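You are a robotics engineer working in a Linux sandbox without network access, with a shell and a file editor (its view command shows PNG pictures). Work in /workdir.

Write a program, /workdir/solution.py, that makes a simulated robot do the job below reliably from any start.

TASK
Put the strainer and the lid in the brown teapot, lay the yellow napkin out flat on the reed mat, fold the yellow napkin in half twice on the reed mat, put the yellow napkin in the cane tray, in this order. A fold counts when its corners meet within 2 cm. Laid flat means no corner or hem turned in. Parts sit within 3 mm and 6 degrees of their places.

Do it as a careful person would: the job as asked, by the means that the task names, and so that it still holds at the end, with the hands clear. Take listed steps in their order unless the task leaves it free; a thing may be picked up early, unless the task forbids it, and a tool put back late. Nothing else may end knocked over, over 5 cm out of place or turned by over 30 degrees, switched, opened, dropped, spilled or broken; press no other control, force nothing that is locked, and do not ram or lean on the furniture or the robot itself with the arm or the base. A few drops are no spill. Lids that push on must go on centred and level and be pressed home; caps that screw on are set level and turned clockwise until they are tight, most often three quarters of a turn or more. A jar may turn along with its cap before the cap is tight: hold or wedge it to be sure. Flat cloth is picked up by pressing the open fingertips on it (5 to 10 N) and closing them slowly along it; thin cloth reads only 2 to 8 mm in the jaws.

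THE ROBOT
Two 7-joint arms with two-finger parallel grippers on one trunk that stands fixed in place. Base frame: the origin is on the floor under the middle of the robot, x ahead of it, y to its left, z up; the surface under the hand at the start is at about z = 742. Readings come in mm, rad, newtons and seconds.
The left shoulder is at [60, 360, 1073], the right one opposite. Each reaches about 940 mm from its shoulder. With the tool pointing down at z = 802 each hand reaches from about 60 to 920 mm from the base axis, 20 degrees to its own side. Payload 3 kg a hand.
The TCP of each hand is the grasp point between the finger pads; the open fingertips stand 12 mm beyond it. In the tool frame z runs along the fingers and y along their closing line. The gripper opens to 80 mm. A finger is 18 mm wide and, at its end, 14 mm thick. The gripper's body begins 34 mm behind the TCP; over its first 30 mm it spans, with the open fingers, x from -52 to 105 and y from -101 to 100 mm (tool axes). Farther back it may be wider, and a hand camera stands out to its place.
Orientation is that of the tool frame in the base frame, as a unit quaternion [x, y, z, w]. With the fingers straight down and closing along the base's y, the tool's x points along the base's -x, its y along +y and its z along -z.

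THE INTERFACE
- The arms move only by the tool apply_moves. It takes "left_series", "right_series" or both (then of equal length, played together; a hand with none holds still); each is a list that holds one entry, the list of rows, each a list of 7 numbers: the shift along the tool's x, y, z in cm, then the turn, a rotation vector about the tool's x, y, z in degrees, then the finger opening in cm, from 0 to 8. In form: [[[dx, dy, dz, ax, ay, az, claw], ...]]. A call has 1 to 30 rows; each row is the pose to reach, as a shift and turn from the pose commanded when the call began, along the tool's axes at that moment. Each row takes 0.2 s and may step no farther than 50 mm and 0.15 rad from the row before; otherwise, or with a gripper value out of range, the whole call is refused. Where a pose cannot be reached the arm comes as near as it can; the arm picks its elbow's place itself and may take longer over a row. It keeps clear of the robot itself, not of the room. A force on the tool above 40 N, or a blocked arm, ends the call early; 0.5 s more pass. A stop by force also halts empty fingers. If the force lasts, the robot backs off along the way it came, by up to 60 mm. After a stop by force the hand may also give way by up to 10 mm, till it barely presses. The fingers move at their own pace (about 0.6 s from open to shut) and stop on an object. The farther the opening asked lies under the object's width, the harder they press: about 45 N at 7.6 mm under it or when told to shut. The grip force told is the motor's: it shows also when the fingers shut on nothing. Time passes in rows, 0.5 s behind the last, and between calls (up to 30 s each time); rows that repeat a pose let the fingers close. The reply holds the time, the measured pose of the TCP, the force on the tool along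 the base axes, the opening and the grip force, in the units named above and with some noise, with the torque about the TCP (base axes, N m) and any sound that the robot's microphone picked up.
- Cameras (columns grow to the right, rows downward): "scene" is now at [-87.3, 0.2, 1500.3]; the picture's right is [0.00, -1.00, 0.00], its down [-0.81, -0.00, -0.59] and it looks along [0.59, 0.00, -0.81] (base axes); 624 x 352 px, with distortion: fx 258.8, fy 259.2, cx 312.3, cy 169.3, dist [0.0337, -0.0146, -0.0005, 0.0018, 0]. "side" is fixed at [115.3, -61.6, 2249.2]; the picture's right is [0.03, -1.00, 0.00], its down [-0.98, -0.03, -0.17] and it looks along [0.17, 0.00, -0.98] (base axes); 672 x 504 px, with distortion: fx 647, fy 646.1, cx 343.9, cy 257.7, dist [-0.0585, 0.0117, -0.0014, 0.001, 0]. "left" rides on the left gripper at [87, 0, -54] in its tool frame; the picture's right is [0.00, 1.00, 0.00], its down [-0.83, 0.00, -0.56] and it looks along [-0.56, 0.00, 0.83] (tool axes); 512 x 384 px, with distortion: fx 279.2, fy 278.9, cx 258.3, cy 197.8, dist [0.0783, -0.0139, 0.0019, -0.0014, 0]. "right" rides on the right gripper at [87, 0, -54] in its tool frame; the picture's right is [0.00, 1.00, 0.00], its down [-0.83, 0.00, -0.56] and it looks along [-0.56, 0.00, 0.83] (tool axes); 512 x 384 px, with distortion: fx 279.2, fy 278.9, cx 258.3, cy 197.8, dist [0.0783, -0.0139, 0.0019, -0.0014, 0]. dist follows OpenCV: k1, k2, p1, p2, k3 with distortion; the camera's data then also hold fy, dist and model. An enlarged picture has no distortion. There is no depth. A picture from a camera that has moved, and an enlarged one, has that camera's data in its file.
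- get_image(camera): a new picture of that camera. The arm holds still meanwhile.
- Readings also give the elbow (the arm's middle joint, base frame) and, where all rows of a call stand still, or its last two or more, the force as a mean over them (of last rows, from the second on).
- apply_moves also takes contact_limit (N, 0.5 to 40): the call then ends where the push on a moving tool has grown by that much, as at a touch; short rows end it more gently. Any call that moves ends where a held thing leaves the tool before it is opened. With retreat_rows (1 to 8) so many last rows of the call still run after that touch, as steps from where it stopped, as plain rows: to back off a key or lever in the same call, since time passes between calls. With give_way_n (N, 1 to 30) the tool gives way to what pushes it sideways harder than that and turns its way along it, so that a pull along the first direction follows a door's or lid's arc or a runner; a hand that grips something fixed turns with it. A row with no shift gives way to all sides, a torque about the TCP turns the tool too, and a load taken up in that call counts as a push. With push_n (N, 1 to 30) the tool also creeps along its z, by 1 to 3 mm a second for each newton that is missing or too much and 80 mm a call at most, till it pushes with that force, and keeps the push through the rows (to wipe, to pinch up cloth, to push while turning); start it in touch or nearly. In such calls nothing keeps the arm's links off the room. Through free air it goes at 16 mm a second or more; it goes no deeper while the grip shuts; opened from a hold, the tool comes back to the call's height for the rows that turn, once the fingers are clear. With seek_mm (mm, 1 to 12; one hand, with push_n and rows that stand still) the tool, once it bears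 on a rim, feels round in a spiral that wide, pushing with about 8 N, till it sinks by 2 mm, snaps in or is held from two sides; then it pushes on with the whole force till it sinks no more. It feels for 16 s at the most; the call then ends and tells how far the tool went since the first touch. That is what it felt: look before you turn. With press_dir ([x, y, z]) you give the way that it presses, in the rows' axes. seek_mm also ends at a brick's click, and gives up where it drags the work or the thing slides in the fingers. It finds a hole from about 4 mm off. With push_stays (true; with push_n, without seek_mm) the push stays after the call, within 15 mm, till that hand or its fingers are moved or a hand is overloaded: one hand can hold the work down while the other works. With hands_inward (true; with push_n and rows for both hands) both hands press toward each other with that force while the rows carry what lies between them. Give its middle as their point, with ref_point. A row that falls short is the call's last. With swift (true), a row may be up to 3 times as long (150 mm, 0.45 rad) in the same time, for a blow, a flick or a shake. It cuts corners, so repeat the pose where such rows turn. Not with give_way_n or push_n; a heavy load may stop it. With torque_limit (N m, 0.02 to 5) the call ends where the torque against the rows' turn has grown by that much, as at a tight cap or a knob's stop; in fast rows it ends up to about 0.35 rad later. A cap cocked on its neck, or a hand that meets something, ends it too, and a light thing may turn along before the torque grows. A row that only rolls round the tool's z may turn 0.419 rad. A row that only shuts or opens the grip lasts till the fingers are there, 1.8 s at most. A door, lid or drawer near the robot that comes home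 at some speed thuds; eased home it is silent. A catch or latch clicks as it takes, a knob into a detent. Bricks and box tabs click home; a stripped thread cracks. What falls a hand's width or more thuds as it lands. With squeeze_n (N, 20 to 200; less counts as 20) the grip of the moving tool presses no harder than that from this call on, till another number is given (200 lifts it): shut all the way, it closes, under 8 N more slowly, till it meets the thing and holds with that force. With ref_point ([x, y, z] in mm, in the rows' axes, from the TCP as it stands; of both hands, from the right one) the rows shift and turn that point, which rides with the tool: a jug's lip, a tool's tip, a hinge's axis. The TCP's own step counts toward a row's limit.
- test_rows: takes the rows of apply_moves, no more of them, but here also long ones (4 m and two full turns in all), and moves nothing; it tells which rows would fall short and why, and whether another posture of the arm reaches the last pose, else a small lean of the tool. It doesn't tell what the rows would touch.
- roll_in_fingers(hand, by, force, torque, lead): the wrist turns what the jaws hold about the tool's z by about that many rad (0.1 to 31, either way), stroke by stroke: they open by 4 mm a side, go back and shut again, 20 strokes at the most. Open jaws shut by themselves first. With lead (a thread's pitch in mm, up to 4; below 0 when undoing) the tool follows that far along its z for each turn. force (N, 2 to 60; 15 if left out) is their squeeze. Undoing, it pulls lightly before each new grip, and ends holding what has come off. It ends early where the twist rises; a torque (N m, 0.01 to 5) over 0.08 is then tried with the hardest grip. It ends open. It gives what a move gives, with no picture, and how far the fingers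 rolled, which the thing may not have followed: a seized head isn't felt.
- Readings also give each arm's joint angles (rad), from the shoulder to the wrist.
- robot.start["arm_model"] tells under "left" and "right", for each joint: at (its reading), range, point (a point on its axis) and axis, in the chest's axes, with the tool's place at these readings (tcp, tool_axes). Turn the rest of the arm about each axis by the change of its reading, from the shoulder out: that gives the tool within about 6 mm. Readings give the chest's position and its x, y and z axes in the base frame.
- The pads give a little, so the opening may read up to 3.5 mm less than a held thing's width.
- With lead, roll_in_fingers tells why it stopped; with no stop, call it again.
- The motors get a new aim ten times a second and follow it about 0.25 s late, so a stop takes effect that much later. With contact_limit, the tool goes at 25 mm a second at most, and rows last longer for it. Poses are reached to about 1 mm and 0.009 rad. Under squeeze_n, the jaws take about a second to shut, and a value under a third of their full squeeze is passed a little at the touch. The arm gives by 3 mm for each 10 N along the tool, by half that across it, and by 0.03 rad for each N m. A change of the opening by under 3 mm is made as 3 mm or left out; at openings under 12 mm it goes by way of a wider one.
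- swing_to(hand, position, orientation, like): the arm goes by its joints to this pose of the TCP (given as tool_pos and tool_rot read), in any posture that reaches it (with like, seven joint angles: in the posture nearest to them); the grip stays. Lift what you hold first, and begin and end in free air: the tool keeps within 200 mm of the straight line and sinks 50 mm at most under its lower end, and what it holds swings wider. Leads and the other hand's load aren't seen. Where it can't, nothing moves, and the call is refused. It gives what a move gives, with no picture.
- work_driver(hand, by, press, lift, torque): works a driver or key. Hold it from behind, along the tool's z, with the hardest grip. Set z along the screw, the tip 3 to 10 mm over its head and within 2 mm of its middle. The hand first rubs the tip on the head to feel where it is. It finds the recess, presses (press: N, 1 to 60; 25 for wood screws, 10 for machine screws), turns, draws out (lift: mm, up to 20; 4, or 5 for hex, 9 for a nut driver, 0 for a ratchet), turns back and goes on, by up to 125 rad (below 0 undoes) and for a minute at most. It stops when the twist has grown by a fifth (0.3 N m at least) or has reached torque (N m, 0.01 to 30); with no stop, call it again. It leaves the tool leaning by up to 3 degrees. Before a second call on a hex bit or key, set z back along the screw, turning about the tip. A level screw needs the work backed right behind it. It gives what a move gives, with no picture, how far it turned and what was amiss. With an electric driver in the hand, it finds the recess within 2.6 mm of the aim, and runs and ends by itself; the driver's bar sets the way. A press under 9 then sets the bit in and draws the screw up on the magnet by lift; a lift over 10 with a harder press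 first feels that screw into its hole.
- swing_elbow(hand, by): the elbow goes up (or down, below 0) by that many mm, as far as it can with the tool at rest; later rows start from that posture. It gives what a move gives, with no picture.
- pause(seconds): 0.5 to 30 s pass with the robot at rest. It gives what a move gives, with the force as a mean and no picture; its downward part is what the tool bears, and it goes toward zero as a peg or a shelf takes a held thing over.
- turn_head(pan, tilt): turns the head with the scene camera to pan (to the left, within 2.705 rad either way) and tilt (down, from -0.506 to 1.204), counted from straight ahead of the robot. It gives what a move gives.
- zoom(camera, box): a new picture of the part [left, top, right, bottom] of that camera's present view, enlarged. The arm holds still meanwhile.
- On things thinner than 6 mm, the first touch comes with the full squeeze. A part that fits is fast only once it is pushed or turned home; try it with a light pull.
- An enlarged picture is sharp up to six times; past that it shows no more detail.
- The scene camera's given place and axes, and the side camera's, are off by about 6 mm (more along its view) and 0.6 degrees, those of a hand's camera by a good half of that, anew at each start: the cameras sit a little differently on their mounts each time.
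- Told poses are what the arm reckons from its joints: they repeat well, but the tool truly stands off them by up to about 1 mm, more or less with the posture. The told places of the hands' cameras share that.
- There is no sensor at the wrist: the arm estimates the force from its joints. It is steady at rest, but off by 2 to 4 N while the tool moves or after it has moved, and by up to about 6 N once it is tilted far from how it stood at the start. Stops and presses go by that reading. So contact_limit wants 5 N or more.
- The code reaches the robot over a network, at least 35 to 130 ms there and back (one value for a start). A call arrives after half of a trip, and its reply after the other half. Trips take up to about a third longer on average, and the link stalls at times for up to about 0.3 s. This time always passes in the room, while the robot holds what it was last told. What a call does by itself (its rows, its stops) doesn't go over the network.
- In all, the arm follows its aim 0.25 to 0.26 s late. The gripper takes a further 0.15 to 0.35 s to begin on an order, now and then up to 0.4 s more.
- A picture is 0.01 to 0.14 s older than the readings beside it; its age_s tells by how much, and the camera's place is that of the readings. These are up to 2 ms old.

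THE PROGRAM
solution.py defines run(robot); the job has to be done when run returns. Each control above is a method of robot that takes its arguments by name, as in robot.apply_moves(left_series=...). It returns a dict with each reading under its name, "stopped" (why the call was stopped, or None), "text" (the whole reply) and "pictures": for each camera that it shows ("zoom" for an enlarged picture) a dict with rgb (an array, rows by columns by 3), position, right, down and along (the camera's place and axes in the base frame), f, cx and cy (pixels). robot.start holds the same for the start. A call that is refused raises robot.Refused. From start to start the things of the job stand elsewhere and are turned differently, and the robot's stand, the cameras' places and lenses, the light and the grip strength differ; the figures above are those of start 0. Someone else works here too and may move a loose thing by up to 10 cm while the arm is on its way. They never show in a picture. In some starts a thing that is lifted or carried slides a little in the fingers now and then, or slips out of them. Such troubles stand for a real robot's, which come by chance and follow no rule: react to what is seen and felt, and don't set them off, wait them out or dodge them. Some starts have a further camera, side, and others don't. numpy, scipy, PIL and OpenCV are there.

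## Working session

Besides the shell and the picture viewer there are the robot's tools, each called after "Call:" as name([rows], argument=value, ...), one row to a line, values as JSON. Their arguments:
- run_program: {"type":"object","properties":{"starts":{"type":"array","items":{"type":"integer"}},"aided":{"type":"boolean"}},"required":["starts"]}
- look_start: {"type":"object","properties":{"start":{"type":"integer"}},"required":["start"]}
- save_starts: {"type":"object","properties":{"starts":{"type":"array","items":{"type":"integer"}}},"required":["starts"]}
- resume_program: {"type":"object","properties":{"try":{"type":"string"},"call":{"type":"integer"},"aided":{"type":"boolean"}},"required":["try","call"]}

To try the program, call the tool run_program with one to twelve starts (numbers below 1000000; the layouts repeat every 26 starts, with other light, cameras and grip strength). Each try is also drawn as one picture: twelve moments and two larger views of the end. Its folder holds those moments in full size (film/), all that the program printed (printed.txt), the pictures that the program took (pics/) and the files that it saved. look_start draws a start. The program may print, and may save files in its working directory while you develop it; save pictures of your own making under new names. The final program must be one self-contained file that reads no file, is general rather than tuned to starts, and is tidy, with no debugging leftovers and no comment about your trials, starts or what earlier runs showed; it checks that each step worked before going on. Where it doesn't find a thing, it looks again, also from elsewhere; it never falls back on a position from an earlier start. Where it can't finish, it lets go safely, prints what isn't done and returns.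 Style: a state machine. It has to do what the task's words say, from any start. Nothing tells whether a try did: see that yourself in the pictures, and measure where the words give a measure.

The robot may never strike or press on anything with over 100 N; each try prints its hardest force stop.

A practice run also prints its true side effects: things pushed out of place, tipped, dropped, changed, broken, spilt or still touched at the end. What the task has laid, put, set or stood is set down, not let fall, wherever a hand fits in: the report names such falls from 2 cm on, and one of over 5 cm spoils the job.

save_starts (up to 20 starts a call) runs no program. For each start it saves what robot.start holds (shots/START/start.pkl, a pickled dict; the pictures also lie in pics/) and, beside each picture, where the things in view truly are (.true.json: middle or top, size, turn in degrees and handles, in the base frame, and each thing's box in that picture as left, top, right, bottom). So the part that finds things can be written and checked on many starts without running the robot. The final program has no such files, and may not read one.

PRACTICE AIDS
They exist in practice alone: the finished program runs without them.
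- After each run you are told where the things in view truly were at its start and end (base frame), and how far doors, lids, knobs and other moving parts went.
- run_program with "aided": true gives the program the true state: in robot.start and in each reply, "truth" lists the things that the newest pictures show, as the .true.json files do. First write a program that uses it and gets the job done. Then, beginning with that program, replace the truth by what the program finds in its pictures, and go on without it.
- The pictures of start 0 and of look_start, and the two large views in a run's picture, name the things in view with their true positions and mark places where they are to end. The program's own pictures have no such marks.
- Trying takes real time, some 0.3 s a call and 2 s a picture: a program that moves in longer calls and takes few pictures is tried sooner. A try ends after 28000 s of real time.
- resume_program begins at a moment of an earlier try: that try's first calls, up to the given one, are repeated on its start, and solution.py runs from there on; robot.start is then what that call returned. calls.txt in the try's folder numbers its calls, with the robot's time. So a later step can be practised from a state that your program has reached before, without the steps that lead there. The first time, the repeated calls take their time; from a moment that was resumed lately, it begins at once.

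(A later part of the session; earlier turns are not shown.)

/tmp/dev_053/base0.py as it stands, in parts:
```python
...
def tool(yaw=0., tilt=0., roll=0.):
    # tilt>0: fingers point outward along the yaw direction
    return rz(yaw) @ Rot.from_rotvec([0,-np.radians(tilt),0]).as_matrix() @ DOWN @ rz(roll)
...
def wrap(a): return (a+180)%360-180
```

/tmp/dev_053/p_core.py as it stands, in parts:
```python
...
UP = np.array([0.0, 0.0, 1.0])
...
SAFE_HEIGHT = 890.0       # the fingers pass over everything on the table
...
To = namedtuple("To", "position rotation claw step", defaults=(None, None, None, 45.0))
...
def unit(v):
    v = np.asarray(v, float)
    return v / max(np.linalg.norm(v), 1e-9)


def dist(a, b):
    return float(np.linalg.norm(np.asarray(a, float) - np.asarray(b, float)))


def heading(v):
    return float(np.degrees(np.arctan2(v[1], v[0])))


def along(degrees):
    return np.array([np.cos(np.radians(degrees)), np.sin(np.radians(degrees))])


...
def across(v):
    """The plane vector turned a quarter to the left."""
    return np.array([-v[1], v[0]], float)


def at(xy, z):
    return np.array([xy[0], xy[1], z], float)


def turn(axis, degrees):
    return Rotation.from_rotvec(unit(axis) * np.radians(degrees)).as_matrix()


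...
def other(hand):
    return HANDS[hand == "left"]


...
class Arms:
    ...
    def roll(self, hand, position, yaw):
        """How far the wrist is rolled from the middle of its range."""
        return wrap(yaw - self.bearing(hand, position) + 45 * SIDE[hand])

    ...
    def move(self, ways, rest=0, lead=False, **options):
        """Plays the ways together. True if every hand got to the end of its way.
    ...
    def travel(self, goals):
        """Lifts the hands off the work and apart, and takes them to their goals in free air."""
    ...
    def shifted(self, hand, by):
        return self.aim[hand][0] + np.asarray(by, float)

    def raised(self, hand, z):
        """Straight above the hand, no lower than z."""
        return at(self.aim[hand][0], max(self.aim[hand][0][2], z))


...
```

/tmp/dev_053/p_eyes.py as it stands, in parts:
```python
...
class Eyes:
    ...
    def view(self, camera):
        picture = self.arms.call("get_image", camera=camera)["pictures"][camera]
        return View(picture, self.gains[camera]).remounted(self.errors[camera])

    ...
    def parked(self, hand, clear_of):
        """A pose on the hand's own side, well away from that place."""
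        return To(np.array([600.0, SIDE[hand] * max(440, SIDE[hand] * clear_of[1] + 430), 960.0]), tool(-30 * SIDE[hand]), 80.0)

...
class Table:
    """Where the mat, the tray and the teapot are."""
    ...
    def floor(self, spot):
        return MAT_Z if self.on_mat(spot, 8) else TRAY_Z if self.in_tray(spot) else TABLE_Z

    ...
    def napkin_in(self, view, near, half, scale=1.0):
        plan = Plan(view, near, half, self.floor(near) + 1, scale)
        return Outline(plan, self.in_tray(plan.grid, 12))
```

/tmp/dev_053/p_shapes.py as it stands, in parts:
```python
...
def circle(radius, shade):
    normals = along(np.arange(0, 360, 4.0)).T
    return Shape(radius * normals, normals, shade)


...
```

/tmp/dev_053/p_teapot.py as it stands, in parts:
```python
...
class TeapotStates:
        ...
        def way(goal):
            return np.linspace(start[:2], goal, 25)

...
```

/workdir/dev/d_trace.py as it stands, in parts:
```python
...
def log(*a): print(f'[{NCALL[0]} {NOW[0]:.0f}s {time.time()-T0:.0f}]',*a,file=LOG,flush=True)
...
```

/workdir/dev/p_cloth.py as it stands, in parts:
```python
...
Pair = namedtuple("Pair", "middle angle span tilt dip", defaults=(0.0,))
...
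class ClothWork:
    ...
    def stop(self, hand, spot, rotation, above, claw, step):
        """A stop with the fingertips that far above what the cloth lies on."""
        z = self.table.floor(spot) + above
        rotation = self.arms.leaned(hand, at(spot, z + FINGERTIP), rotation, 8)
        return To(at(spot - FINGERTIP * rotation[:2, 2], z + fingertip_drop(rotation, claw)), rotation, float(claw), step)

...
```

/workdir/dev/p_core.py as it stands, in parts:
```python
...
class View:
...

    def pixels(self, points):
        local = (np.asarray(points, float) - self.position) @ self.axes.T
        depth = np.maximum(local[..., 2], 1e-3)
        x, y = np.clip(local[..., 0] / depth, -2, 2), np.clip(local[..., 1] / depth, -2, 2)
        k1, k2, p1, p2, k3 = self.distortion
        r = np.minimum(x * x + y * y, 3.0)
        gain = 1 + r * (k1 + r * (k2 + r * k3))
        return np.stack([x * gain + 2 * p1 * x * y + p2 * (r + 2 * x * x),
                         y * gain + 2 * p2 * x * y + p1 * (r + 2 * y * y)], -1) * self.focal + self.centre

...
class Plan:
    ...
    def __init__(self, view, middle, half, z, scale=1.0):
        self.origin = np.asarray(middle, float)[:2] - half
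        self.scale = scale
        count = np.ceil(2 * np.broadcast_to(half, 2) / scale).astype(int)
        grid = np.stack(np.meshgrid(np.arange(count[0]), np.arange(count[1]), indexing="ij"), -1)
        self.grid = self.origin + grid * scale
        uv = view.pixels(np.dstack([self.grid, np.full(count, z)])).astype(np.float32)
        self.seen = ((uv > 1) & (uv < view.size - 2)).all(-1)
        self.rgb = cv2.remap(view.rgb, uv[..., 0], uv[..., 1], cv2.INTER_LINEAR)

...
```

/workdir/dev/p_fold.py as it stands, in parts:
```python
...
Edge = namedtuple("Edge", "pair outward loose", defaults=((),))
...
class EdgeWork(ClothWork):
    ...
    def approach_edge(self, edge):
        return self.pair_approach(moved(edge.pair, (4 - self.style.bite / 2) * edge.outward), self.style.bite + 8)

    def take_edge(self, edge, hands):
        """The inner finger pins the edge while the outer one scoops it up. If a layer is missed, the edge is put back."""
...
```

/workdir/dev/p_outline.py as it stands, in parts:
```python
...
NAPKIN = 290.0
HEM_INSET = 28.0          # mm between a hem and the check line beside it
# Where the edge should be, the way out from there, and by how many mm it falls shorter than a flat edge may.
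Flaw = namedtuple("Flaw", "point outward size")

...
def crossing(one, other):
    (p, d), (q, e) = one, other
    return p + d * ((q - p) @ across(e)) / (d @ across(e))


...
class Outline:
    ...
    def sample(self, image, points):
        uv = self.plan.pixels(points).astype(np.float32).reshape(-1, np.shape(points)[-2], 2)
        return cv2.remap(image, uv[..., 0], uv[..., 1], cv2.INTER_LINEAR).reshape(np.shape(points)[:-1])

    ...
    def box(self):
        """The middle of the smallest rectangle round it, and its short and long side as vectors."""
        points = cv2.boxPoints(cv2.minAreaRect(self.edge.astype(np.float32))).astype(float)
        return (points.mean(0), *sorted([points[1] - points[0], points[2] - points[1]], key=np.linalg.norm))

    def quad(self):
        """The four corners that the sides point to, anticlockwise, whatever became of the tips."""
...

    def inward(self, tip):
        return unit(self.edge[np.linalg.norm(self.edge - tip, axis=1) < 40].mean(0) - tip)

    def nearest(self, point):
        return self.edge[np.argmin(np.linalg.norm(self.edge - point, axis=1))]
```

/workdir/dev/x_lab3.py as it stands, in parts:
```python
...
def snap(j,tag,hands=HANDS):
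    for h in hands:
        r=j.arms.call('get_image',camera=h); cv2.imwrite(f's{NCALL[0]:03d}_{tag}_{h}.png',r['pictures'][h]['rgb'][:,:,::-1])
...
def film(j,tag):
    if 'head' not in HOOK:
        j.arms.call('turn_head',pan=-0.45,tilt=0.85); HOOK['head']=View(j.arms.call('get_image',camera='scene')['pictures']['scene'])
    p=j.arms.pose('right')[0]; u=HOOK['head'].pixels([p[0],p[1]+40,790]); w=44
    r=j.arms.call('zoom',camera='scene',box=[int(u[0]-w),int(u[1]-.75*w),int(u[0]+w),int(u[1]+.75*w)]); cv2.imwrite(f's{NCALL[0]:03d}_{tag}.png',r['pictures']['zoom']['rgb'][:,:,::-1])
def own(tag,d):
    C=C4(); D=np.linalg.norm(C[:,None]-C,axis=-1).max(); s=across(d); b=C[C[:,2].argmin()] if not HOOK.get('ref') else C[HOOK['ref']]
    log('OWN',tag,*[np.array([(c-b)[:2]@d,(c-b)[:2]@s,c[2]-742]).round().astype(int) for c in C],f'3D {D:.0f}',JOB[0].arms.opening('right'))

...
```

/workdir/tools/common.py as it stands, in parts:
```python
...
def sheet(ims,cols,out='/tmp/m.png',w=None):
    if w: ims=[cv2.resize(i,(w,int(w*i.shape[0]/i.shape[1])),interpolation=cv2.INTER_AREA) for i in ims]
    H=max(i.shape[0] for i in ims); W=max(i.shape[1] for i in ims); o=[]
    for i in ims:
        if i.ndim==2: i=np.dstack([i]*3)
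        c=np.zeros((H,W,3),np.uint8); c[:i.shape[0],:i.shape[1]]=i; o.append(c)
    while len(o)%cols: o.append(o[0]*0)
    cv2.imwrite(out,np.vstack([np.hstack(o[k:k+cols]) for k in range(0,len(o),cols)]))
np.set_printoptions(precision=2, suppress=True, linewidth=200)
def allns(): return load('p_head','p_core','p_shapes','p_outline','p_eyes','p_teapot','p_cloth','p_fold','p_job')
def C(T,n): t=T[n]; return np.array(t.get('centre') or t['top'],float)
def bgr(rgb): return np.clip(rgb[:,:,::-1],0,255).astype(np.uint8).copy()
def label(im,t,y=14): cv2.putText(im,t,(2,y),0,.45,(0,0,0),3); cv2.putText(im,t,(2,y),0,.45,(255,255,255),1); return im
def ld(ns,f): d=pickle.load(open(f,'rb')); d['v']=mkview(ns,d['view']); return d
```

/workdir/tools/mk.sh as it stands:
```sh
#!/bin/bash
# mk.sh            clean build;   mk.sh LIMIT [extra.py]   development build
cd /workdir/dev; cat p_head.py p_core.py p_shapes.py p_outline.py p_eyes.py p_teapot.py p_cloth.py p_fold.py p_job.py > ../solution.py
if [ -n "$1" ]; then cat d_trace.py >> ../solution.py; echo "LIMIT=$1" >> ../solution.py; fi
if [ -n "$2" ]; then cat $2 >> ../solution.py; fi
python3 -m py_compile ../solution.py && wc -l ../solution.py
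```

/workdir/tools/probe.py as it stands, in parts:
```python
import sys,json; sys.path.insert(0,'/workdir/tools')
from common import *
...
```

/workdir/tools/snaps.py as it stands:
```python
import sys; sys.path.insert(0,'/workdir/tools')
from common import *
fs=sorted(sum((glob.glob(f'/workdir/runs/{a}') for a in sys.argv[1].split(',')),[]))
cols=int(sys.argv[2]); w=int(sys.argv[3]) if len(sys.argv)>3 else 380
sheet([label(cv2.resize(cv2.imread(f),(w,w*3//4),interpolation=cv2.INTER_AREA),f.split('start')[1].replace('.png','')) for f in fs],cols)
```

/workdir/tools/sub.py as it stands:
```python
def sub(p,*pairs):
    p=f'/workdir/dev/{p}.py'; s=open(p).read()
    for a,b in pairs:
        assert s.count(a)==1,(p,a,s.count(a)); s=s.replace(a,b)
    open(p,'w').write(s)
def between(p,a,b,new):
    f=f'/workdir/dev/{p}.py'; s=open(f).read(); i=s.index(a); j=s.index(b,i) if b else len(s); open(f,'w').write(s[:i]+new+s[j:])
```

```bash
cd /workdir; cat >> dev/x_lab3.py <<'EOF'
def stow4(j,tail,pre=0,pics=()):
    self=j; arms,table,hand=j.arms,j.table,'right'; a=arms
    middle,*sides=j.napkin.box()
    outward=max((sign*unit(side) for side in sides for sign in(1,-1)),key=j.creases[1].dot)
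    spot,course=j.napkin.nearest(middle+NAPKIN/4*outward),along(table.tray_yaw-90)
    place=table.tray-50*along(table.tray_yaw); end,swing=place+40*course,wrap(heading(course)-heading(outward))
    yaw=min((heading(outward)+90,heading(outward)-90),key=lambda y:max(abs(arms.roll(hand,spot,y)),abs(arms.roll(hand,end,y+swing))))
    edge=Edge(Pair(spot,yaw,0.,0.),outward)
    arms.travel({hand:j.approach_edge(edge)[0][hand]._replace(position=at(spot,SAFE_HEIGHT)),other(hand):j.eyes.parked(other(hand),spot)})
    log('take',j.take_edge(edge,[hand])); own('lift',-outward)
    knots=np.array([arms.aim[hand][0][:2],spot+10*outward+30*course,end-280*course,end-220*course]); way=[]
    L=lambda lean:turn(at(across(course),0),-lean)
    for share in np.linspace(0,1,9)[1:]:
        point=np.array([1,3,3,1])*share**np.arange(4)*(1-share)**np.arange(3,-1,-1)@knots
        way.append(j.stop(hand,point,tool(yaw+swing*min(1.4*share,1)),40+30*share,0,20))
    a.move({hand:way}); own('curve',-course)
    for k,(back,above,lean,step) in enumerate(tail):
        r=a.move({hand:[j.stop(hand,end-back*course,L(lean)@tool(yaw+swing),above,0,step)]}); own(f'tow{back} {r}',-course)
        if k in pics: film(j,f'tow{k}')
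    arms.move({hand:[To(),To(arms.shifted(hand,at(12*course,0)),claw=24.,step=4),To(),To(arms.shifted(hand,at(12*course,30)),step=10)]}); own('opened',-course)
    a.move({hand:[To(a.raised(hand,SAFE_HEIGHT+30),tool(yaw+swing),step=25)]}); own('away',-course); snap(j,'away',[hand])
EOF
echo "stow4(j,((175,70,40,20),(130,70,40,18),(100,70,40,18),(70,66,40,18),(42,50,32,15),(15,28,20,15),(0,9,10,8)),pics=(2,3,4))" > dev/queue.txt; tools/mk.sh 900 x_lab3.py
```

```text
1791 ../solution.py
```

Call:
resume_program(try="059_start137", call=170, aided=true)

```text
start 137: the program ran to its end; ended at 329 s after 21 calls; force stops 0; side effects: none; picture: runs/079_start137/film.png
truly, at the start (base frame, mm): teapot strainer middle [672.0, 234.0, 768.0], turned -63.0 degrees; brown teapot lid middle [681.0, 424.0, 756.0], turned 13.0 degrees; yellow napkin middle [468.0, 339.0, 760.0], its own corners [[391.0, 335.0, 741.0], [465.0, 270.0, 741.0], [586.0, 335.0, 741.0], [418.0, 376.0, 759.0]], 22% lying open; reed mat top [565.0, -20.0, 742.0], turned 0.0 degrees; tea tray top [547.0, -370.0, 745.0], turned -90.0 degrees; brown teapot middle [670.0, -370.0, 785.0], turned -90.0 degrees; cane tray middle [547.0, -370.0, 751.0], turned -90.0 degrees
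truly, at the end (base frame, mm): teapot strainer middle [669.0, -373.0, 808.0], turned -65.0 degrees; brown teapot lid middle [669.0, -373.0, 846.0], turned 13.0 degrees; yellow napkin middle [500.0, -373.0, 748.0], its own corners [[433.0, -296.0, 749.0], [435.0, -298.0, 746.0], [431.0, -313.0, 754.0], [435.0, -304.0, 759.0]], 26% lying open; reed mat top [565.0, -20.0, 742.0], turned 0.0 degrees; tea tray top [547.0, -370.0, 745.0], turned -90.0 degrees; cane tray middle [547.0, -370.0, 751.0], turned -90.0 degrees; brown teapot middle [670.0, -370.0, 785.0], turned -90.0 degrees
```

```bash
cd /workdir; grep -h "VARIANT\|OWN\|move\|STOP\|take" runs/079_*/log.txt | sed 's/^\[[^]]*\] //' | cut -c1-150; python3 tools/snaps.py '079*/s0*.png' 4 480
```

```text
OWN start [5 2 4] [0 0 1] [-8  3  9] [-2  1 14] 3D 14 79.9
VARIANT stow4(j,((175,70,40,20),(130,70,40,18),(100,70,40,18),(70,66,40,18),(42,50,32,15),(15,28,20,15),(0,9,10,8)),pics=(2,3,4))
OWN scooped [5 2 4] [0 0 1] [-9  2  9] [-2  0 14] 3D 14 8.9
take True
OWN lift [5 2 4] [0 0 1] [-9  2  9] [-2  0 14] 3D 14 8.9
OWN curve [6 1 4] [0 0 1] [-10   6   9] [-2  0 14] 3D 17 5.3
OWN tow175 True [5 2 4] [0 0 1] [-11   6   8] [-3  1 14] 3D 17 5.0
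OWN tow130 True [6 1 3] [0 0 1] [-9  6  5] [-1  0 13] 3D 16 5.0
OWN tow100 True [5 1 4] [0 0 1] [-9  5  5] [ 2  0 10] 3D 15 5.0
OWN tow70 True [7 2 7] [0 0 3] [-4  7 25] [ 7  1 22] 3D 23 5.0
OWN tow42 True [2 1 7] [0 0 4] [-12   5  12] [-6  0 18] 3D 15 5.0
OWN tow15 True [2 1 7] [0 0 4] [-13   5  12] [-6  0 17] 3D 16 5.0
OWN tow0 True [2 1 7] [0 0 4] [-14   5  12] [-6  1 17] 3D 17 5.0
OWN opened [2 2 7] [0 0 4] [-15   4  12] [-6  0 17] 3D 18 24.1
OWN away [2 2 7] [0 0 4] [-15   4  12] [-6  0 17] 3D 18 24.1
```

View /tmp/m.png

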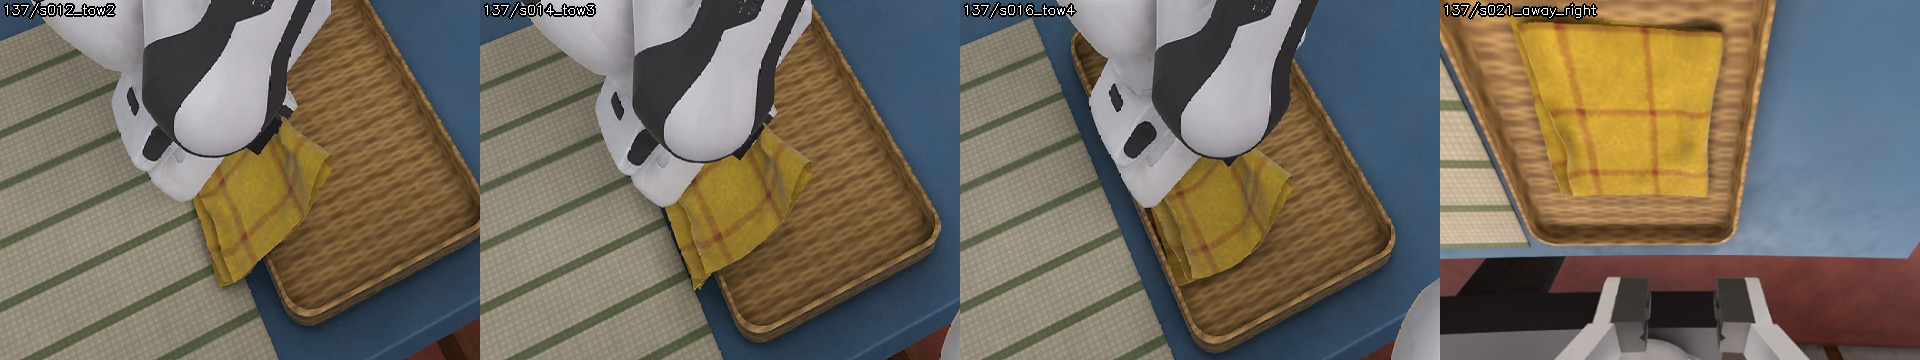

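```bash
cd /workdir; cat > /tmp/e.py <<'EOF'
import sys; sys.path.insert(0,'/workdir/tools')
from sub import *
sub('p_core',
('''        self.scale = scale
''','''        self.scale, self.eye = scale, view.position - z * UP
'''),
('''    def pixels(self, points):
        return ((np.asarray(points, float)[..., :2]''','''    def lifted(self, point, height):
        """Where a thing truly is that shows at this point but stands this high over the plane."""
        return point + (self.eye[:2] - point) * height / self.eye[2]

    def pixels(self, points):
        return ((np.asarray(points, float)[..., :2]'''))
sub('p_outline',
('''HEM_INSET = 28.0          # mm between a hem and the check line beside it
''','''HEM_INSET = 28.0          # mm between a hem and the check line beside it
CHECK = 58.7              # mm from one check line to the next
'''),
('''    def inward(self, tip):''','''    def top_hem(self, corner, direction, inward):
        """The top layer's hem that leaves this corner, going by the two check lines beside it, and how unbroken they are."""
        steps, depths, found = np.arange(22.0, 124, 2), np.arange(5.0, 140), []
        for slant in np.linspace(-0.24, 0.24, 17):
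            strip = self.sample(self.lines, corner + steps[:, None] * direction + (depths[:, None] + slant * steps)[..., None] * inward)
            crest = strip - np.minimum(np.roll(strip, 7, 0), np.roll(strip, -7, 0))
            plain = np.percentile(maximum_filter1d(crest, 5, axis=0), 12, axis=1)
            both = np.minimum(plain[:65], maximum_filter1d(plain, 9)[round(CHECK):][:65])
            best = int(np.argmax(both + np.mean(strip[:65], 1)))
            found.append((both[best] + np.mean(strip[best]), both[best], depths[best], slant))
        _, plain, depth, slant = max(found)
        return (corner + (depth - HEM_INSET) * inward, unit(direction + slant * inward)), plain

    def inward(self, tip):'''))
EOF
python3 /tmp/e.py
cat > tools/spread.py <<'EOF'
import sys; sys.path.insert(0,'/workdir/tools')
from common import *
ns=allns(); globals().update({k:ns[k] for k in('unit','dist','across','crossing','Table')})
ims=[]; rows=[]
for run in sys.argv[1].split(','):
  for r in sorted(glob.glob(f'/workdir/runs/{run}')):
    for f in sorted(glob.glob(r+'/v*check_*napkin.pkl')):
        d=ld(ns,f)
        if d['did'] not in sys.argv[2].split(','): continue
        Cn=np.array(d['truth']['yellow napkin']['own_corners'],float)
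        t=Table(None,None); t.mat,t.tray,t.tray_yaw=d['mat'],d['tray'],d['tray_yaw']
        o=t.napkin_in(d['v'],d['c'],280); m,s,l=o.box()
        if np.linalg.norm(l)>200: continue
        ref=np.median(Cn[:,:2],0); a,b=(unit(x)*np.sign(x@(m-ref)) for x in(s,l))
        corner=m-(a*np.linalg.norm(s)+b*np.linalg.norm(l))/2
        (h1,p1),(h2,p2)=o.top_hem(corner,a,b),o.top_hem(corner,b,a)
        raw=crossing(h1,h2); top=o.plan.lifted(raw,9)
        tips=[o.edge[np.argmin(o.edge@w)] for w in(a+.4*b,b+.4*a)]
        P=np.array([top,*tips]); est=np.linalg.norm(P[:,None]-P,axis=-1).max()
        D2=np.linalg.norm(Cn[:,None,:2]-Cn[:,:2],axis=-1).max(); D3=np.linalg.norm(Cn[:,None]-Cn,axis=-1).max()
        name=r.split('/')[-1][:3]+'_'+r.split('start')[-1]+' '+d['did'][-5:]
        print(name,f'plain {p1:.3f} {p2:.3f} est {est:.0f} true2 {D2:.0f} true3 {D3:.0f} top-nearest {np.linalg.norm(Cn[:,:2]-top,axis=1).min():.0f} box',np.linalg.norm([s,l],axis=1).round())
        p=ns['Plan'](d['v'],d['c'],115,t.floor(d['c'])+1,230/240); im=bgr(p.rgb*1.)
        px=lambda q:tuple(map(int,p.pixels(q).round()))
        for h in(h1,h2): cv2.line(im,px(h[0]),px(h[0]+130*h[1]),(255,0,0),1)
        for c in Cn: cv2.circle(im,px(c),2,(0,0,255),-1)
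        for q in tips: cv2.circle(im,px(q),3,(0,160,0),1)
        im=np.ascontiguousarray(im[::-1,::-1]); label(im,name); label(im,f'{min(p1,p2):.3f} e{est:.0f} t{D2:.0f}/{D3:.0f}',232); ims.append(im)
sheet(ims[:40],8)
EOF
python3 tools/spread.py '067_*,053_*' fold_again,stow
```

```text
067_153 again plain 0.108 0.114 est 10 true2 20 true3 20 top-nearest 5 box [154. 159.]
067_153 stow plain 0.115 0.111 est 18 true2 15 true3 17 top-nearest 3 box [151. 158.]
067_154 again plain 0.006 0.090 est 7 true2 169 true3 170 top-nearest 6 box [158. 160.]
067_154 stow plain 0.096 0.007 est 8 true2 167 true3 167 top-nearest 5 box [152. 161.]
067_155 again plain 0.092 0.098 est 20 true2 17 true3 18 top-nearest 3 box [154. 155.]
067_155 stow plain 0.099 0.090 est 15 true2 19 true3 25 top-nearest 5 box [146. 150.]
067_156 again plain 0.112 0.113 est 17 true2 32 true3 32 top-nearest 6 box [154. 155.]
067_156 stow plain 0.118 0.126 est 17 true2 33 true3 33 top-nearest 5 box [153. 154.]
067_157 again plain 0.109 0.108 est 7 true2 6 true3 14 top-nearest 2 box [151. 155.]
067_157 stow plain 0.106 0.104 est 20 true2 19 true3 23 top-nearest 6 box [149. 156.]
067_159 again plain 0.008 0.005 est 6 true2 139 true3 139 top-nearest 1 box [152. 160.]
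067_159 stow plain 0.103 0.104 est 23 true2 31 true3 32 top-nearest 3 box [147. 159.]
067_160 again plain 0.098 0.098 est 7 true2 20 true3 22 top-nearest 5 box [154. 161.]
067_160 stow plain 0.102 0.106 est 18 true2 15 true3 18 top-nearest 5 box [143. 159.]
067_161 again plain 0.108 0.105 est 7 true2 9 true3 16 top-nearest 2 box [152. 155.]
067_161 stow plain 0.119 0.114 est 13 true2 16 true3 23 top-nearest 4 box [153. 159.]
067_162 again plain 0.123 0.120 est 20 true2 16 true3 21 top-nearest 4 box [157. 157.]
067_162 stow plain 0.121 0.123 est 29 true2 31 true3 35 top-nearest 5 box [150. 155.]
067_163 again plain 0.111 0.115 est 17 true2 13 true3 17 top-nearest 4 box [156. 157.]
067_163 stow plain 0.124 0.123 est 15 true2 15 true3 21 top-nearest 5 box [151. 158.]
067_164 again plain 0.116 0.115 est 19 true2 13 true3 16 top-nearest 4 box [154. 156.]
067_164 stow plain 0.116 0.119 est 15 true2 13 true3 15 top-nearest 3 box [153. 156.]
053_104 again plain 0.108 0.103 est 17 true2 16 true3 21 top-nearest 2 box [151. 158.]
053_104 stow plain 0.106 0.105 est 41 true2 38 true3 38 top-nearest 2 box [161. 167.]
053_106 again plain 0.116 0.108 est 16 true2 22 true3 22 top-nearest 1 box [154. 155.]
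053_106 stow plain 0.116 0.114 est 26 true2 25 true3 26 top-nearest 4 box [152. 159.]
053_108 again plain 0.116 0.121 est 20 true2 17 true3 18 top-nearest 5 box [151. 154.]
053_108 stow plain 0.119 0.088 est 51 true2 45 true3 49 top-nearest 3 box [159. 165.]
053_109 again plain 0.122 0.115 est 11 true2 13 true3 14 top-nearest 4 box [151. 155.]
053_109 stow plain 0.124 0.122 est 5 true2 12 true3 15 top-nearest 4 box [151. 154.]
053_112 again plain 0.102 0.110 est 13 true2 13 true3 13 top-nearest 6 box [151. 154.]
053_112 stow plain 0.108 0.099 est 9 true2 14 true3 15 top-nearest 4 box [152. 155.]
053_116 again plain 0.100 0.100 est 11 true2 12 true3 12 top-nearest 5 box [152. 152.]
053_116 stow plain 0.111 0.112 est 27 true2 15 true3 15 top-nearest 6 box [150. 155.]
053_117 again plain 0.112 0.113 est 14 true2 14 true3 20 top-nearest 8 box [153. 154.]
053_117 stow plain 0.110 0.115 est 13 true2 13 true3 18 top-nearest 5 box [152. 153.]
053_120 again plain 0.105 0.106 est 16 true2 13 true3 13 top-nearest 3 box [155. 160.]
053_120 stow plain 0.111 0.114 est 16 true2 12 true3 12 top-nearest 1 box [149. 156.]
053_124 again plain 0.115 0.111 est 34 true2 33 true3 34 top-nearest 5 box [158. 159.]
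053_124 stow plain 0.110 0.112 est 31 true2 30 true3 32 top-nearest 5 box [155. 157.]
053_127 again plain 0.104 0.104 est 11 true2 17 true3 21 top-nearest 4 box [149. 153.]
053_127 stow plain 0.105 0.103 est 36 true2 34 true3 35 top-nearest 1 box [155. 163.]
053_129 again plain 0.005 0.006 est 14 true2 202 true3 202 top-nearest 4 box [154. 164.]
053_129 stow plain 0.090 0.015 est 13 true2 198 true3 198 top-nearest 3 box [156. 178.]
```

View /tmp/m.png

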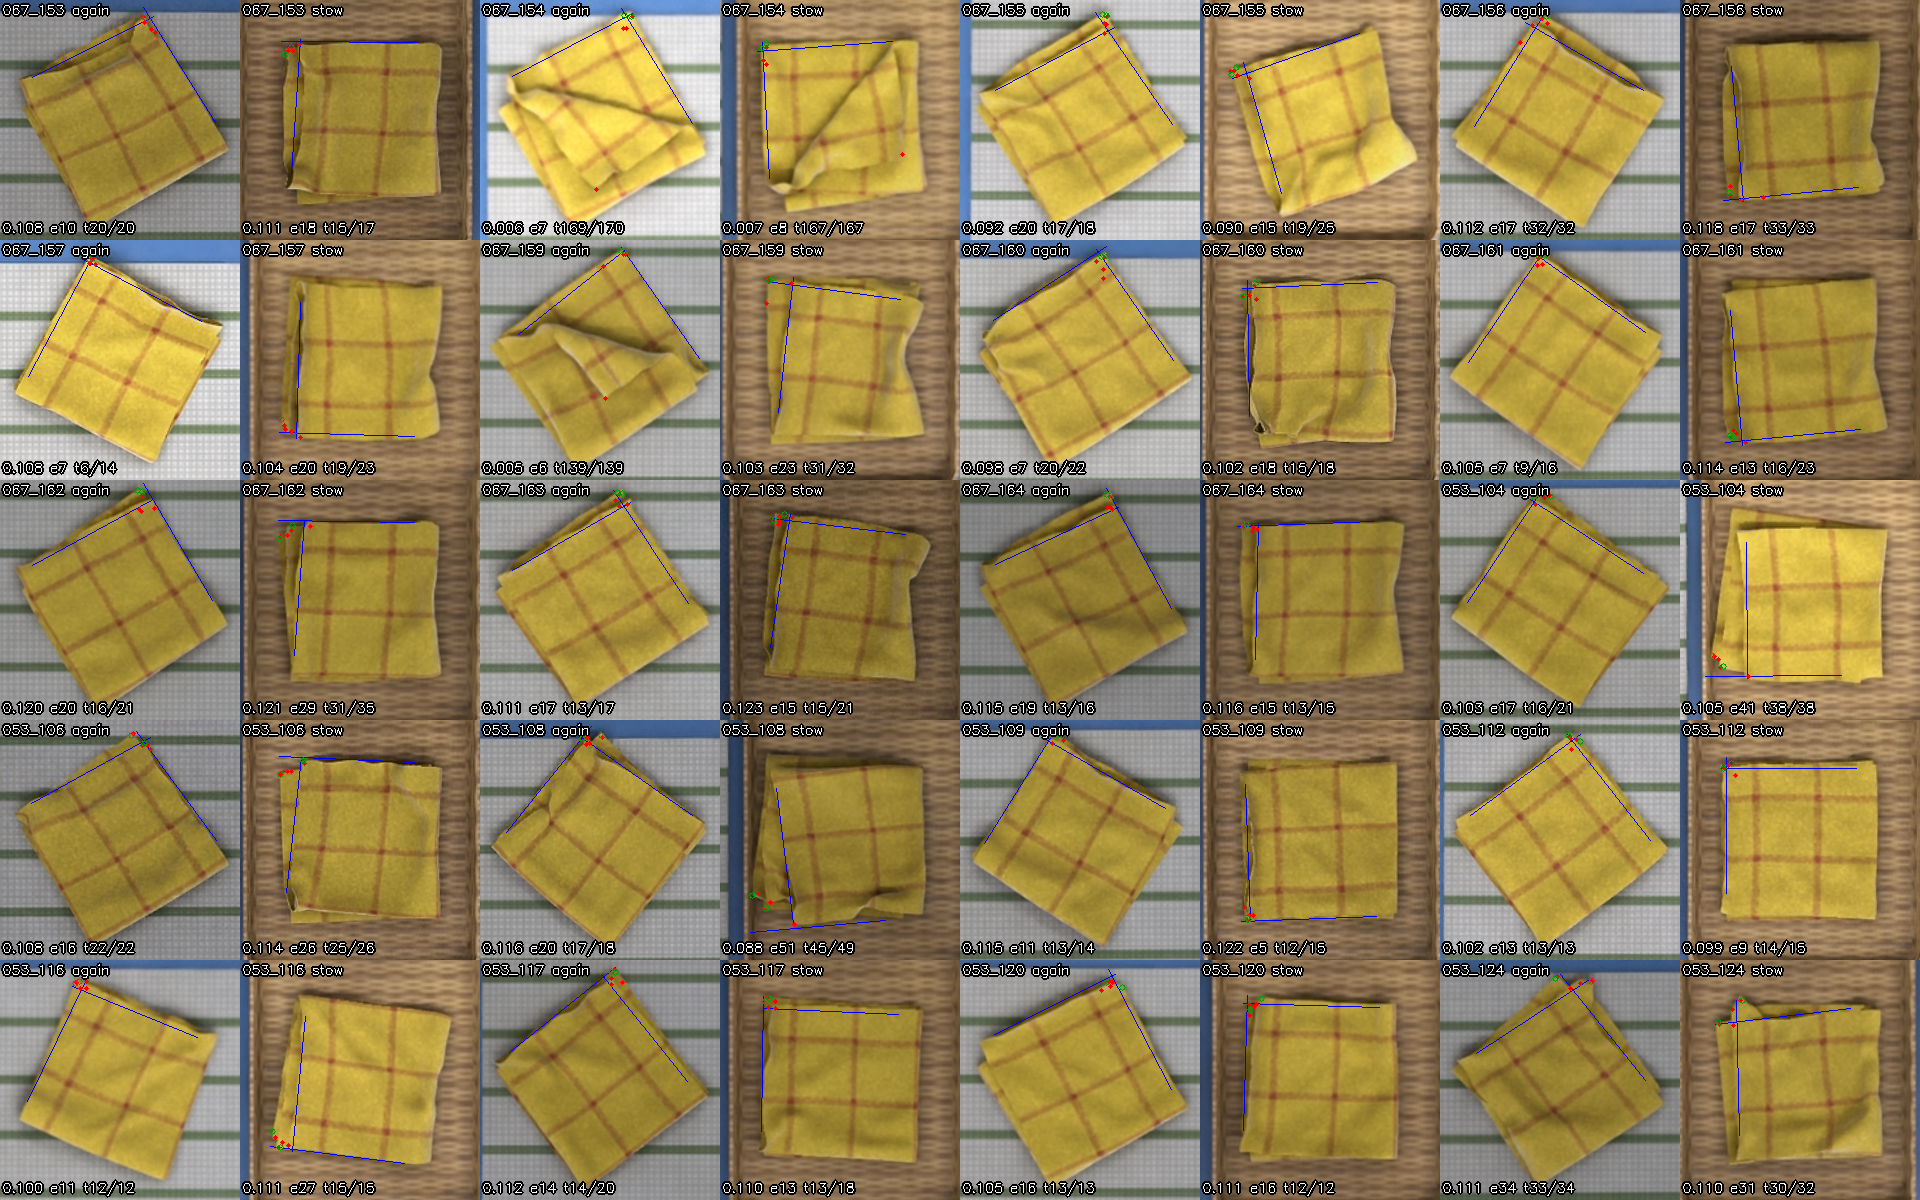

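```bash
cd /workdir; cat > tools/strip.py <<'EOF'
import sys; sys.path.insert(0,'/workdir/tools')
from common import *
ns=allns(); globals().update({k:ns[k] for k in('unit','dist','across','crossing','Table')})
ims=[]; rows=[]
for run in sys.argv[1].split(','):
  for r in sorted(glob.glob(f'/workdir/runs/{run}')):
    for f in sorted(glob.glob(r+'/v*check_*napkin.pkl')):
        d=ld(ns,f)
        if d['did'] not in sys.argv[2].split(','): continue
        Cn=np.array(d['truth']['yellow napkin']['own_corners'],float)
        t=Table(None,None); t.mat,t.tray,t.tray_yaw=d['mat'],d['tray'],d['tray_yaw']
        o=t.napkin_in(d['v'],d['c'],280); m,s,l=o.box()
        if np.linalg.norm(l)<200 or np.linalg.norm(s)>200: continue
        a=unit(s)*np.sign(s@(m-Cn[:,:2].mean(0))); out=[]; q=o.quad()
        p=ns['Plan'](d['v'],d['c'],175,t.floor(d['c'])+1,350/240); im=bgr(p.rgb*1.); px=lambda q:tuple(map(int,p.pixels(q).round()))
        for b in(unit(l),-unit(l)):
            corner=m-(a*np.linalg.norm(s)+b*np.linalg.norm(l))/2
            (h1,p1),(h2,p2)=o.top_hem(corner,a,b),o.top_hem(corner,b,a)
            top=o.plan.lifted(crossing(h1,h2),4); tips=[o.edge[np.argmin(o.edge@w)] for w in(a+.4*b,b+.4*a)]
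            P=np.array([top,*tips]); est=np.linalg.norm(P[:,None]-P,axis=-1).max()
            two=Cn[np.argsort(Cn[:,:2]@b)[:2]]; two=two[np.argsort(two[:,2])]; e=(two[1]-two[0])
            qq=q[np.argsort(q@b)[:2]]
            out.append(f'| plain {min(p1,p2):.3f} est {est:2.0f} width {dist(*qq):.0f} over {-e[:2]@a:3.0f} side {-e[:2]@b:3.0f} dz {e[2]:2.0f}')
            for h in(h1,h2): cv2.line(im,px(h[0]),px(h[0]+130*h[1]),(255,0,0),1)
        name=r.split('/')[-1][:3]+'_'+r.split('start')[-1]+' '+d['did'][-5:]
        print(name,*out,np.linalg.norm([s,l],axis=1).round())
        for c in Cn: cv2.circle(im,px(c),2,(0,0,255),-1)
        im=np.ascontiguousarray(im[::-1,::-1]); label(im,name); ims.append(im)
sheet(ims[:40],8)
EOF
python3 tools/strip.py '067_*,054_*' fold_once,turn_strip
```

```text
067_153 _once | plain 0.114 est  7 width 147 over   2 side  -5 dz  7 | plain 0.119 est  3 width 149 over -11 side  -3 dz 11 [150. 302.]
067_153 strip | plain 0.120 est  6 width 147 over -11 side  -3 dz 11 | plain 0.116 est  8 width 147 over   1 side  -6 dz  7 [150. 304.]
067_154 _once | plain 0.098 est  6 width 151 over   4 side  -0 dz 10 | plain 0.093 est  9 width 142 over  -7 side   2 dz  4 [149. 308.]
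067_154 strip | plain 0.101 est  5 width 150 over   4 side  -0 dz 10 | plain 0.094 est  4 width 142 over  -7 side   2 dz  4 [150. 307.]
067_155 _once | plain 0.100 est  6 width 143 over   2 side   7 dz 12 | plain 0.099 est  8 width 149 over   3 side  -5 dz  4 [150. 303.]
067_155 strip | plain 0.103 est  5 width 143 over   1 side   7 dz 12 | plain 0.098 est  7 width 148 over   3 side  -4 dz  5 [148. 305.]
067_156 _once | plain 0.108 est  8 width 149 over  -4 side   1 dz  8 | plain 0.105 est 23 width 146 over  10 side -30 dz  2 [151. 305.]
067_156 strip | plain 0.113 est 10 width 149 over  -4 side   2 dz  9 | plain 0.103 est 21 width 147 over   9 side -28 dz  3 [152. 304.]
067_157 _once | plain 0.107 est  4 width 147 over  -3 side   0 dz  1 | plain 0.108 est 11 width 150 over   0 side   0 dz 12 [150. 303.]
067_157 strip | plain 0.106 est  8 width 149 over  -1 side   0 dz 12 | plain 0.107 est  5 width 148 over   4 side  -1 dz  1 [152. 302.]
067_159 _once | plain 0.105 est  6 width 144 over  -0 side  -2 dz 11 | plain 0.098 est  6 width 157 over  23 side  -8 dz  4 [157. 299.]
067_159 strip | plain 0.102 est  8 width 141 over  -1 side  -3 dz 10 | plain 0.099 est  7 width 158 over  23 side  -7 dz  3 [158. 298.]
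067_160 _once | plain 0.101 est  9 width 148 over  -2 side -10 dz  4 | plain 0.092 est  5 width 148 over  -6 side  -3 dz  4 [151. 305.]
067_160 strip | plain 0.098 est  6 width 150 over  -7 side  -1 dz  4 | plain 0.103 est 10 width 151 over  -2 side -10 dz  4 [152. 304.]
067_161 _once | plain 0.103 est  8 width 148 over  -3 side   4 dz  2 | plain 0.108 est  6 width 145 over  -9 side  -3 dz 12 [150. 303.]
067_161 strip | plain 0.110 est  5 width 145 over -10 side  -3 dz 12 | plain 0.103 est  7 width 149 over  -3 side   4 dz  2 [151. 304.]
067_162 _once | plain 0.124 est  5 width 147 over  -1 side   1 dz  7 | plain 0.119 est 10 width 149 over   2 side  -5 dz  0 [152. 303.]
067_162 strip | plain 0.123 est  7 width 148 over  -2 side   1 dz  7 | plain 0.119 est  4 width 145 over   1 side  -6 dz  0 [149. 304.]
067_163 _once | plain 0.112 est  8 width 147 over  -2 side  -1 dz 10 | plain 0.113 est  4 width 148 over  -1 side   7 dz 11 [150. 307.]
067_163 strip | plain 0.122 est  7 width 148 over  -2 side  -2 dz  9 | plain 0.117 est  7 width 148 over  -1 side   7 dz 11 [151. 306.]
067_164 _once | plain 0.113 est  7 width 144 over  -8 side   1 dz 12 | plain 0.120 est  4 width 148 over  -1 side   1 dz  7 [150. 301.]
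067_164 strip | plain 0.114 est  4 width 146 over  -1 side   2 dz  8 | plain 0.110 est  5 width 142 over  -7 side   1 dz 12 [148. 301.]
054_131 _once | plain 0.117 est  7 width 143 over   4 side   0 dz  1 | plain 0.116 est  8 width 146 over  -4 side   6 dz  1 [149. 304.]
054_131 strip | plain 0.120 est  9 width 146 over  -4 side   6 dz  1 | plain 0.113 est  7 width 144 over  -4 side  -1 dz  0 [149. 304.]
054_131 strip | plain 0.115 est  8 width 145 over  -3 side  -1 dz  0 | plain 0.113 est  8 width 147 over  -4 side   5 dz  1 [151. 303.]
054_133 _once | plain 0.105 est  5 width 146 over  -6 side  -4 dz  4 | plain 0.106 est 11 width 147 over -11 side   5 dz  6 [149. 305.]
054_133 strip | plain 0.106 est 13 width 146 over -11 side   4 dz  6 | plain 0.103 est  5 width 148 over  -7 side  -3 dz  4 [149. 305.]
054_136 _once | plain 0.107 est  8 width 145 over  -6 side   4 dz  7 | plain 0.110 est  9 width 150 over  -0 side   1 dz  7 [153. 301.]
054_136 strip | plain 0.108 est  5 width 143 over  -1 side   1 dz  7 | plain 0.105 est  9 width 148 over  -6 side   4 dz  7 [151. 304.]
054_137 _once | plain 0.101 est  7 width 146 over   1 side   1 dz  6 | plain 0.103 est  7 width 149 over  -2 side   2 dz 11 [150. 308.]
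054_137 strip | plain 0.101 est  5 width 144 over   0 side   1 dz  6 | plain 0.101 est  7 width 150 over  -2 side   2 dz 11 [150. 306.]
054_139 _once | plain 0.106 est  4 width 151 over  -6 side   3 dz 15 | plain 0.107 est  6 width 145 over   1 side  -3 dz  1 [151. 307.]
054_139 strip | plain 0.109 est  9 width 144 over  -7 side   4 dz 15 | plain 0.109 est  4 width 148 over   1 side  -3 dz  1 [150. 307.]
054_140 _once | plain 0.116 est  4 width 147 over   1 side  -4 dz  0 | plain 0.119 est 10 width 145 over  -5 side   6 dz  8 [150. 304.]
054_140 strip | plain 0.119 est 11 width 144 over  -7 side   6 dz  9 | plain 0.114 est  4 width 146 over   2 side  -5 dz  0 [148. 306.]
054_141 _once | plain 0.105 est 16 width 143 over -12 side  10 dz 11 | plain 0.106 est 10 width 148 over   3 side  -3 dz  1 [150. 305.]
054_141 strip | plain 0.105 est  8 width 147 over   3 side  -3 dz  0 | plain 0.104 est 15 width 145 over -13 side  10 dz 11 [149. 304.]
054_144 _once | plain 0.099 est  7 width 148 over  -4 side   2 dz  3 | plain 0.096 est  6 width 149 over   2 side  -4 dz  1 [151. 302.]
054_144 strip | plain 0.092 est  8 width 148 over   1 side  -4 dz  2 | plain 0.089 est  7 width 147 over  -3 side   1 dz  3 [150. 300.]
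054_148 _once | plain 0.119 est 11 width 144 over  -5 side  -4 dz 13 | plain 0.120 est 18 width 146 over  -0 side  12 dz  6 [149. 303.]
054_148 strip | plain 0.116 est 19 width 146 over  -1 side  12 dz  6 | plain 0.120 est 12 width 145 over  -5 side  -4 dz 12 [149. 302.]
054_149 _once | plain 0.110 est 10 width 146 over   1 side  -2 dz  5 | plain 0.112 est  7 width 149 over  -0 side   6 dz  6 [151. 300.]
054_149 strip | plain 0.112 est  5 width 145 over   0 side  -2 dz  5 | plain 0.107 est  7 width 150 over  -1 side   6 dz  6 [151. 300.]
054_151 _once | plain 0.121 est  5 width 143 over  -3 side  -4 dz  3 | plain 0.119 est  5 width 148 over  -2 side   5 dz  3 [150. 300.]
054_151 strip | plain 0.121 est  6 width 141 over  -2 side  -4 dz  3 | plain 0.114 est  5 width 150 over  -2 side   6 dz  3 [150. 301.]
054_152 _once | plain 0.119 est  5 width 150 over  -2 side  -1 dz  0 | plain 0.114 est  7 width 139 over  -4 side  -3 dz  2 [148. 301.]
054_152 strip | plain 0.125 est  6 width 147 over  -2 side  -0 dz  0 | plain 0.125 est  6 width 141 over  -4 side  -4 dz  2 [146. 303.]
```

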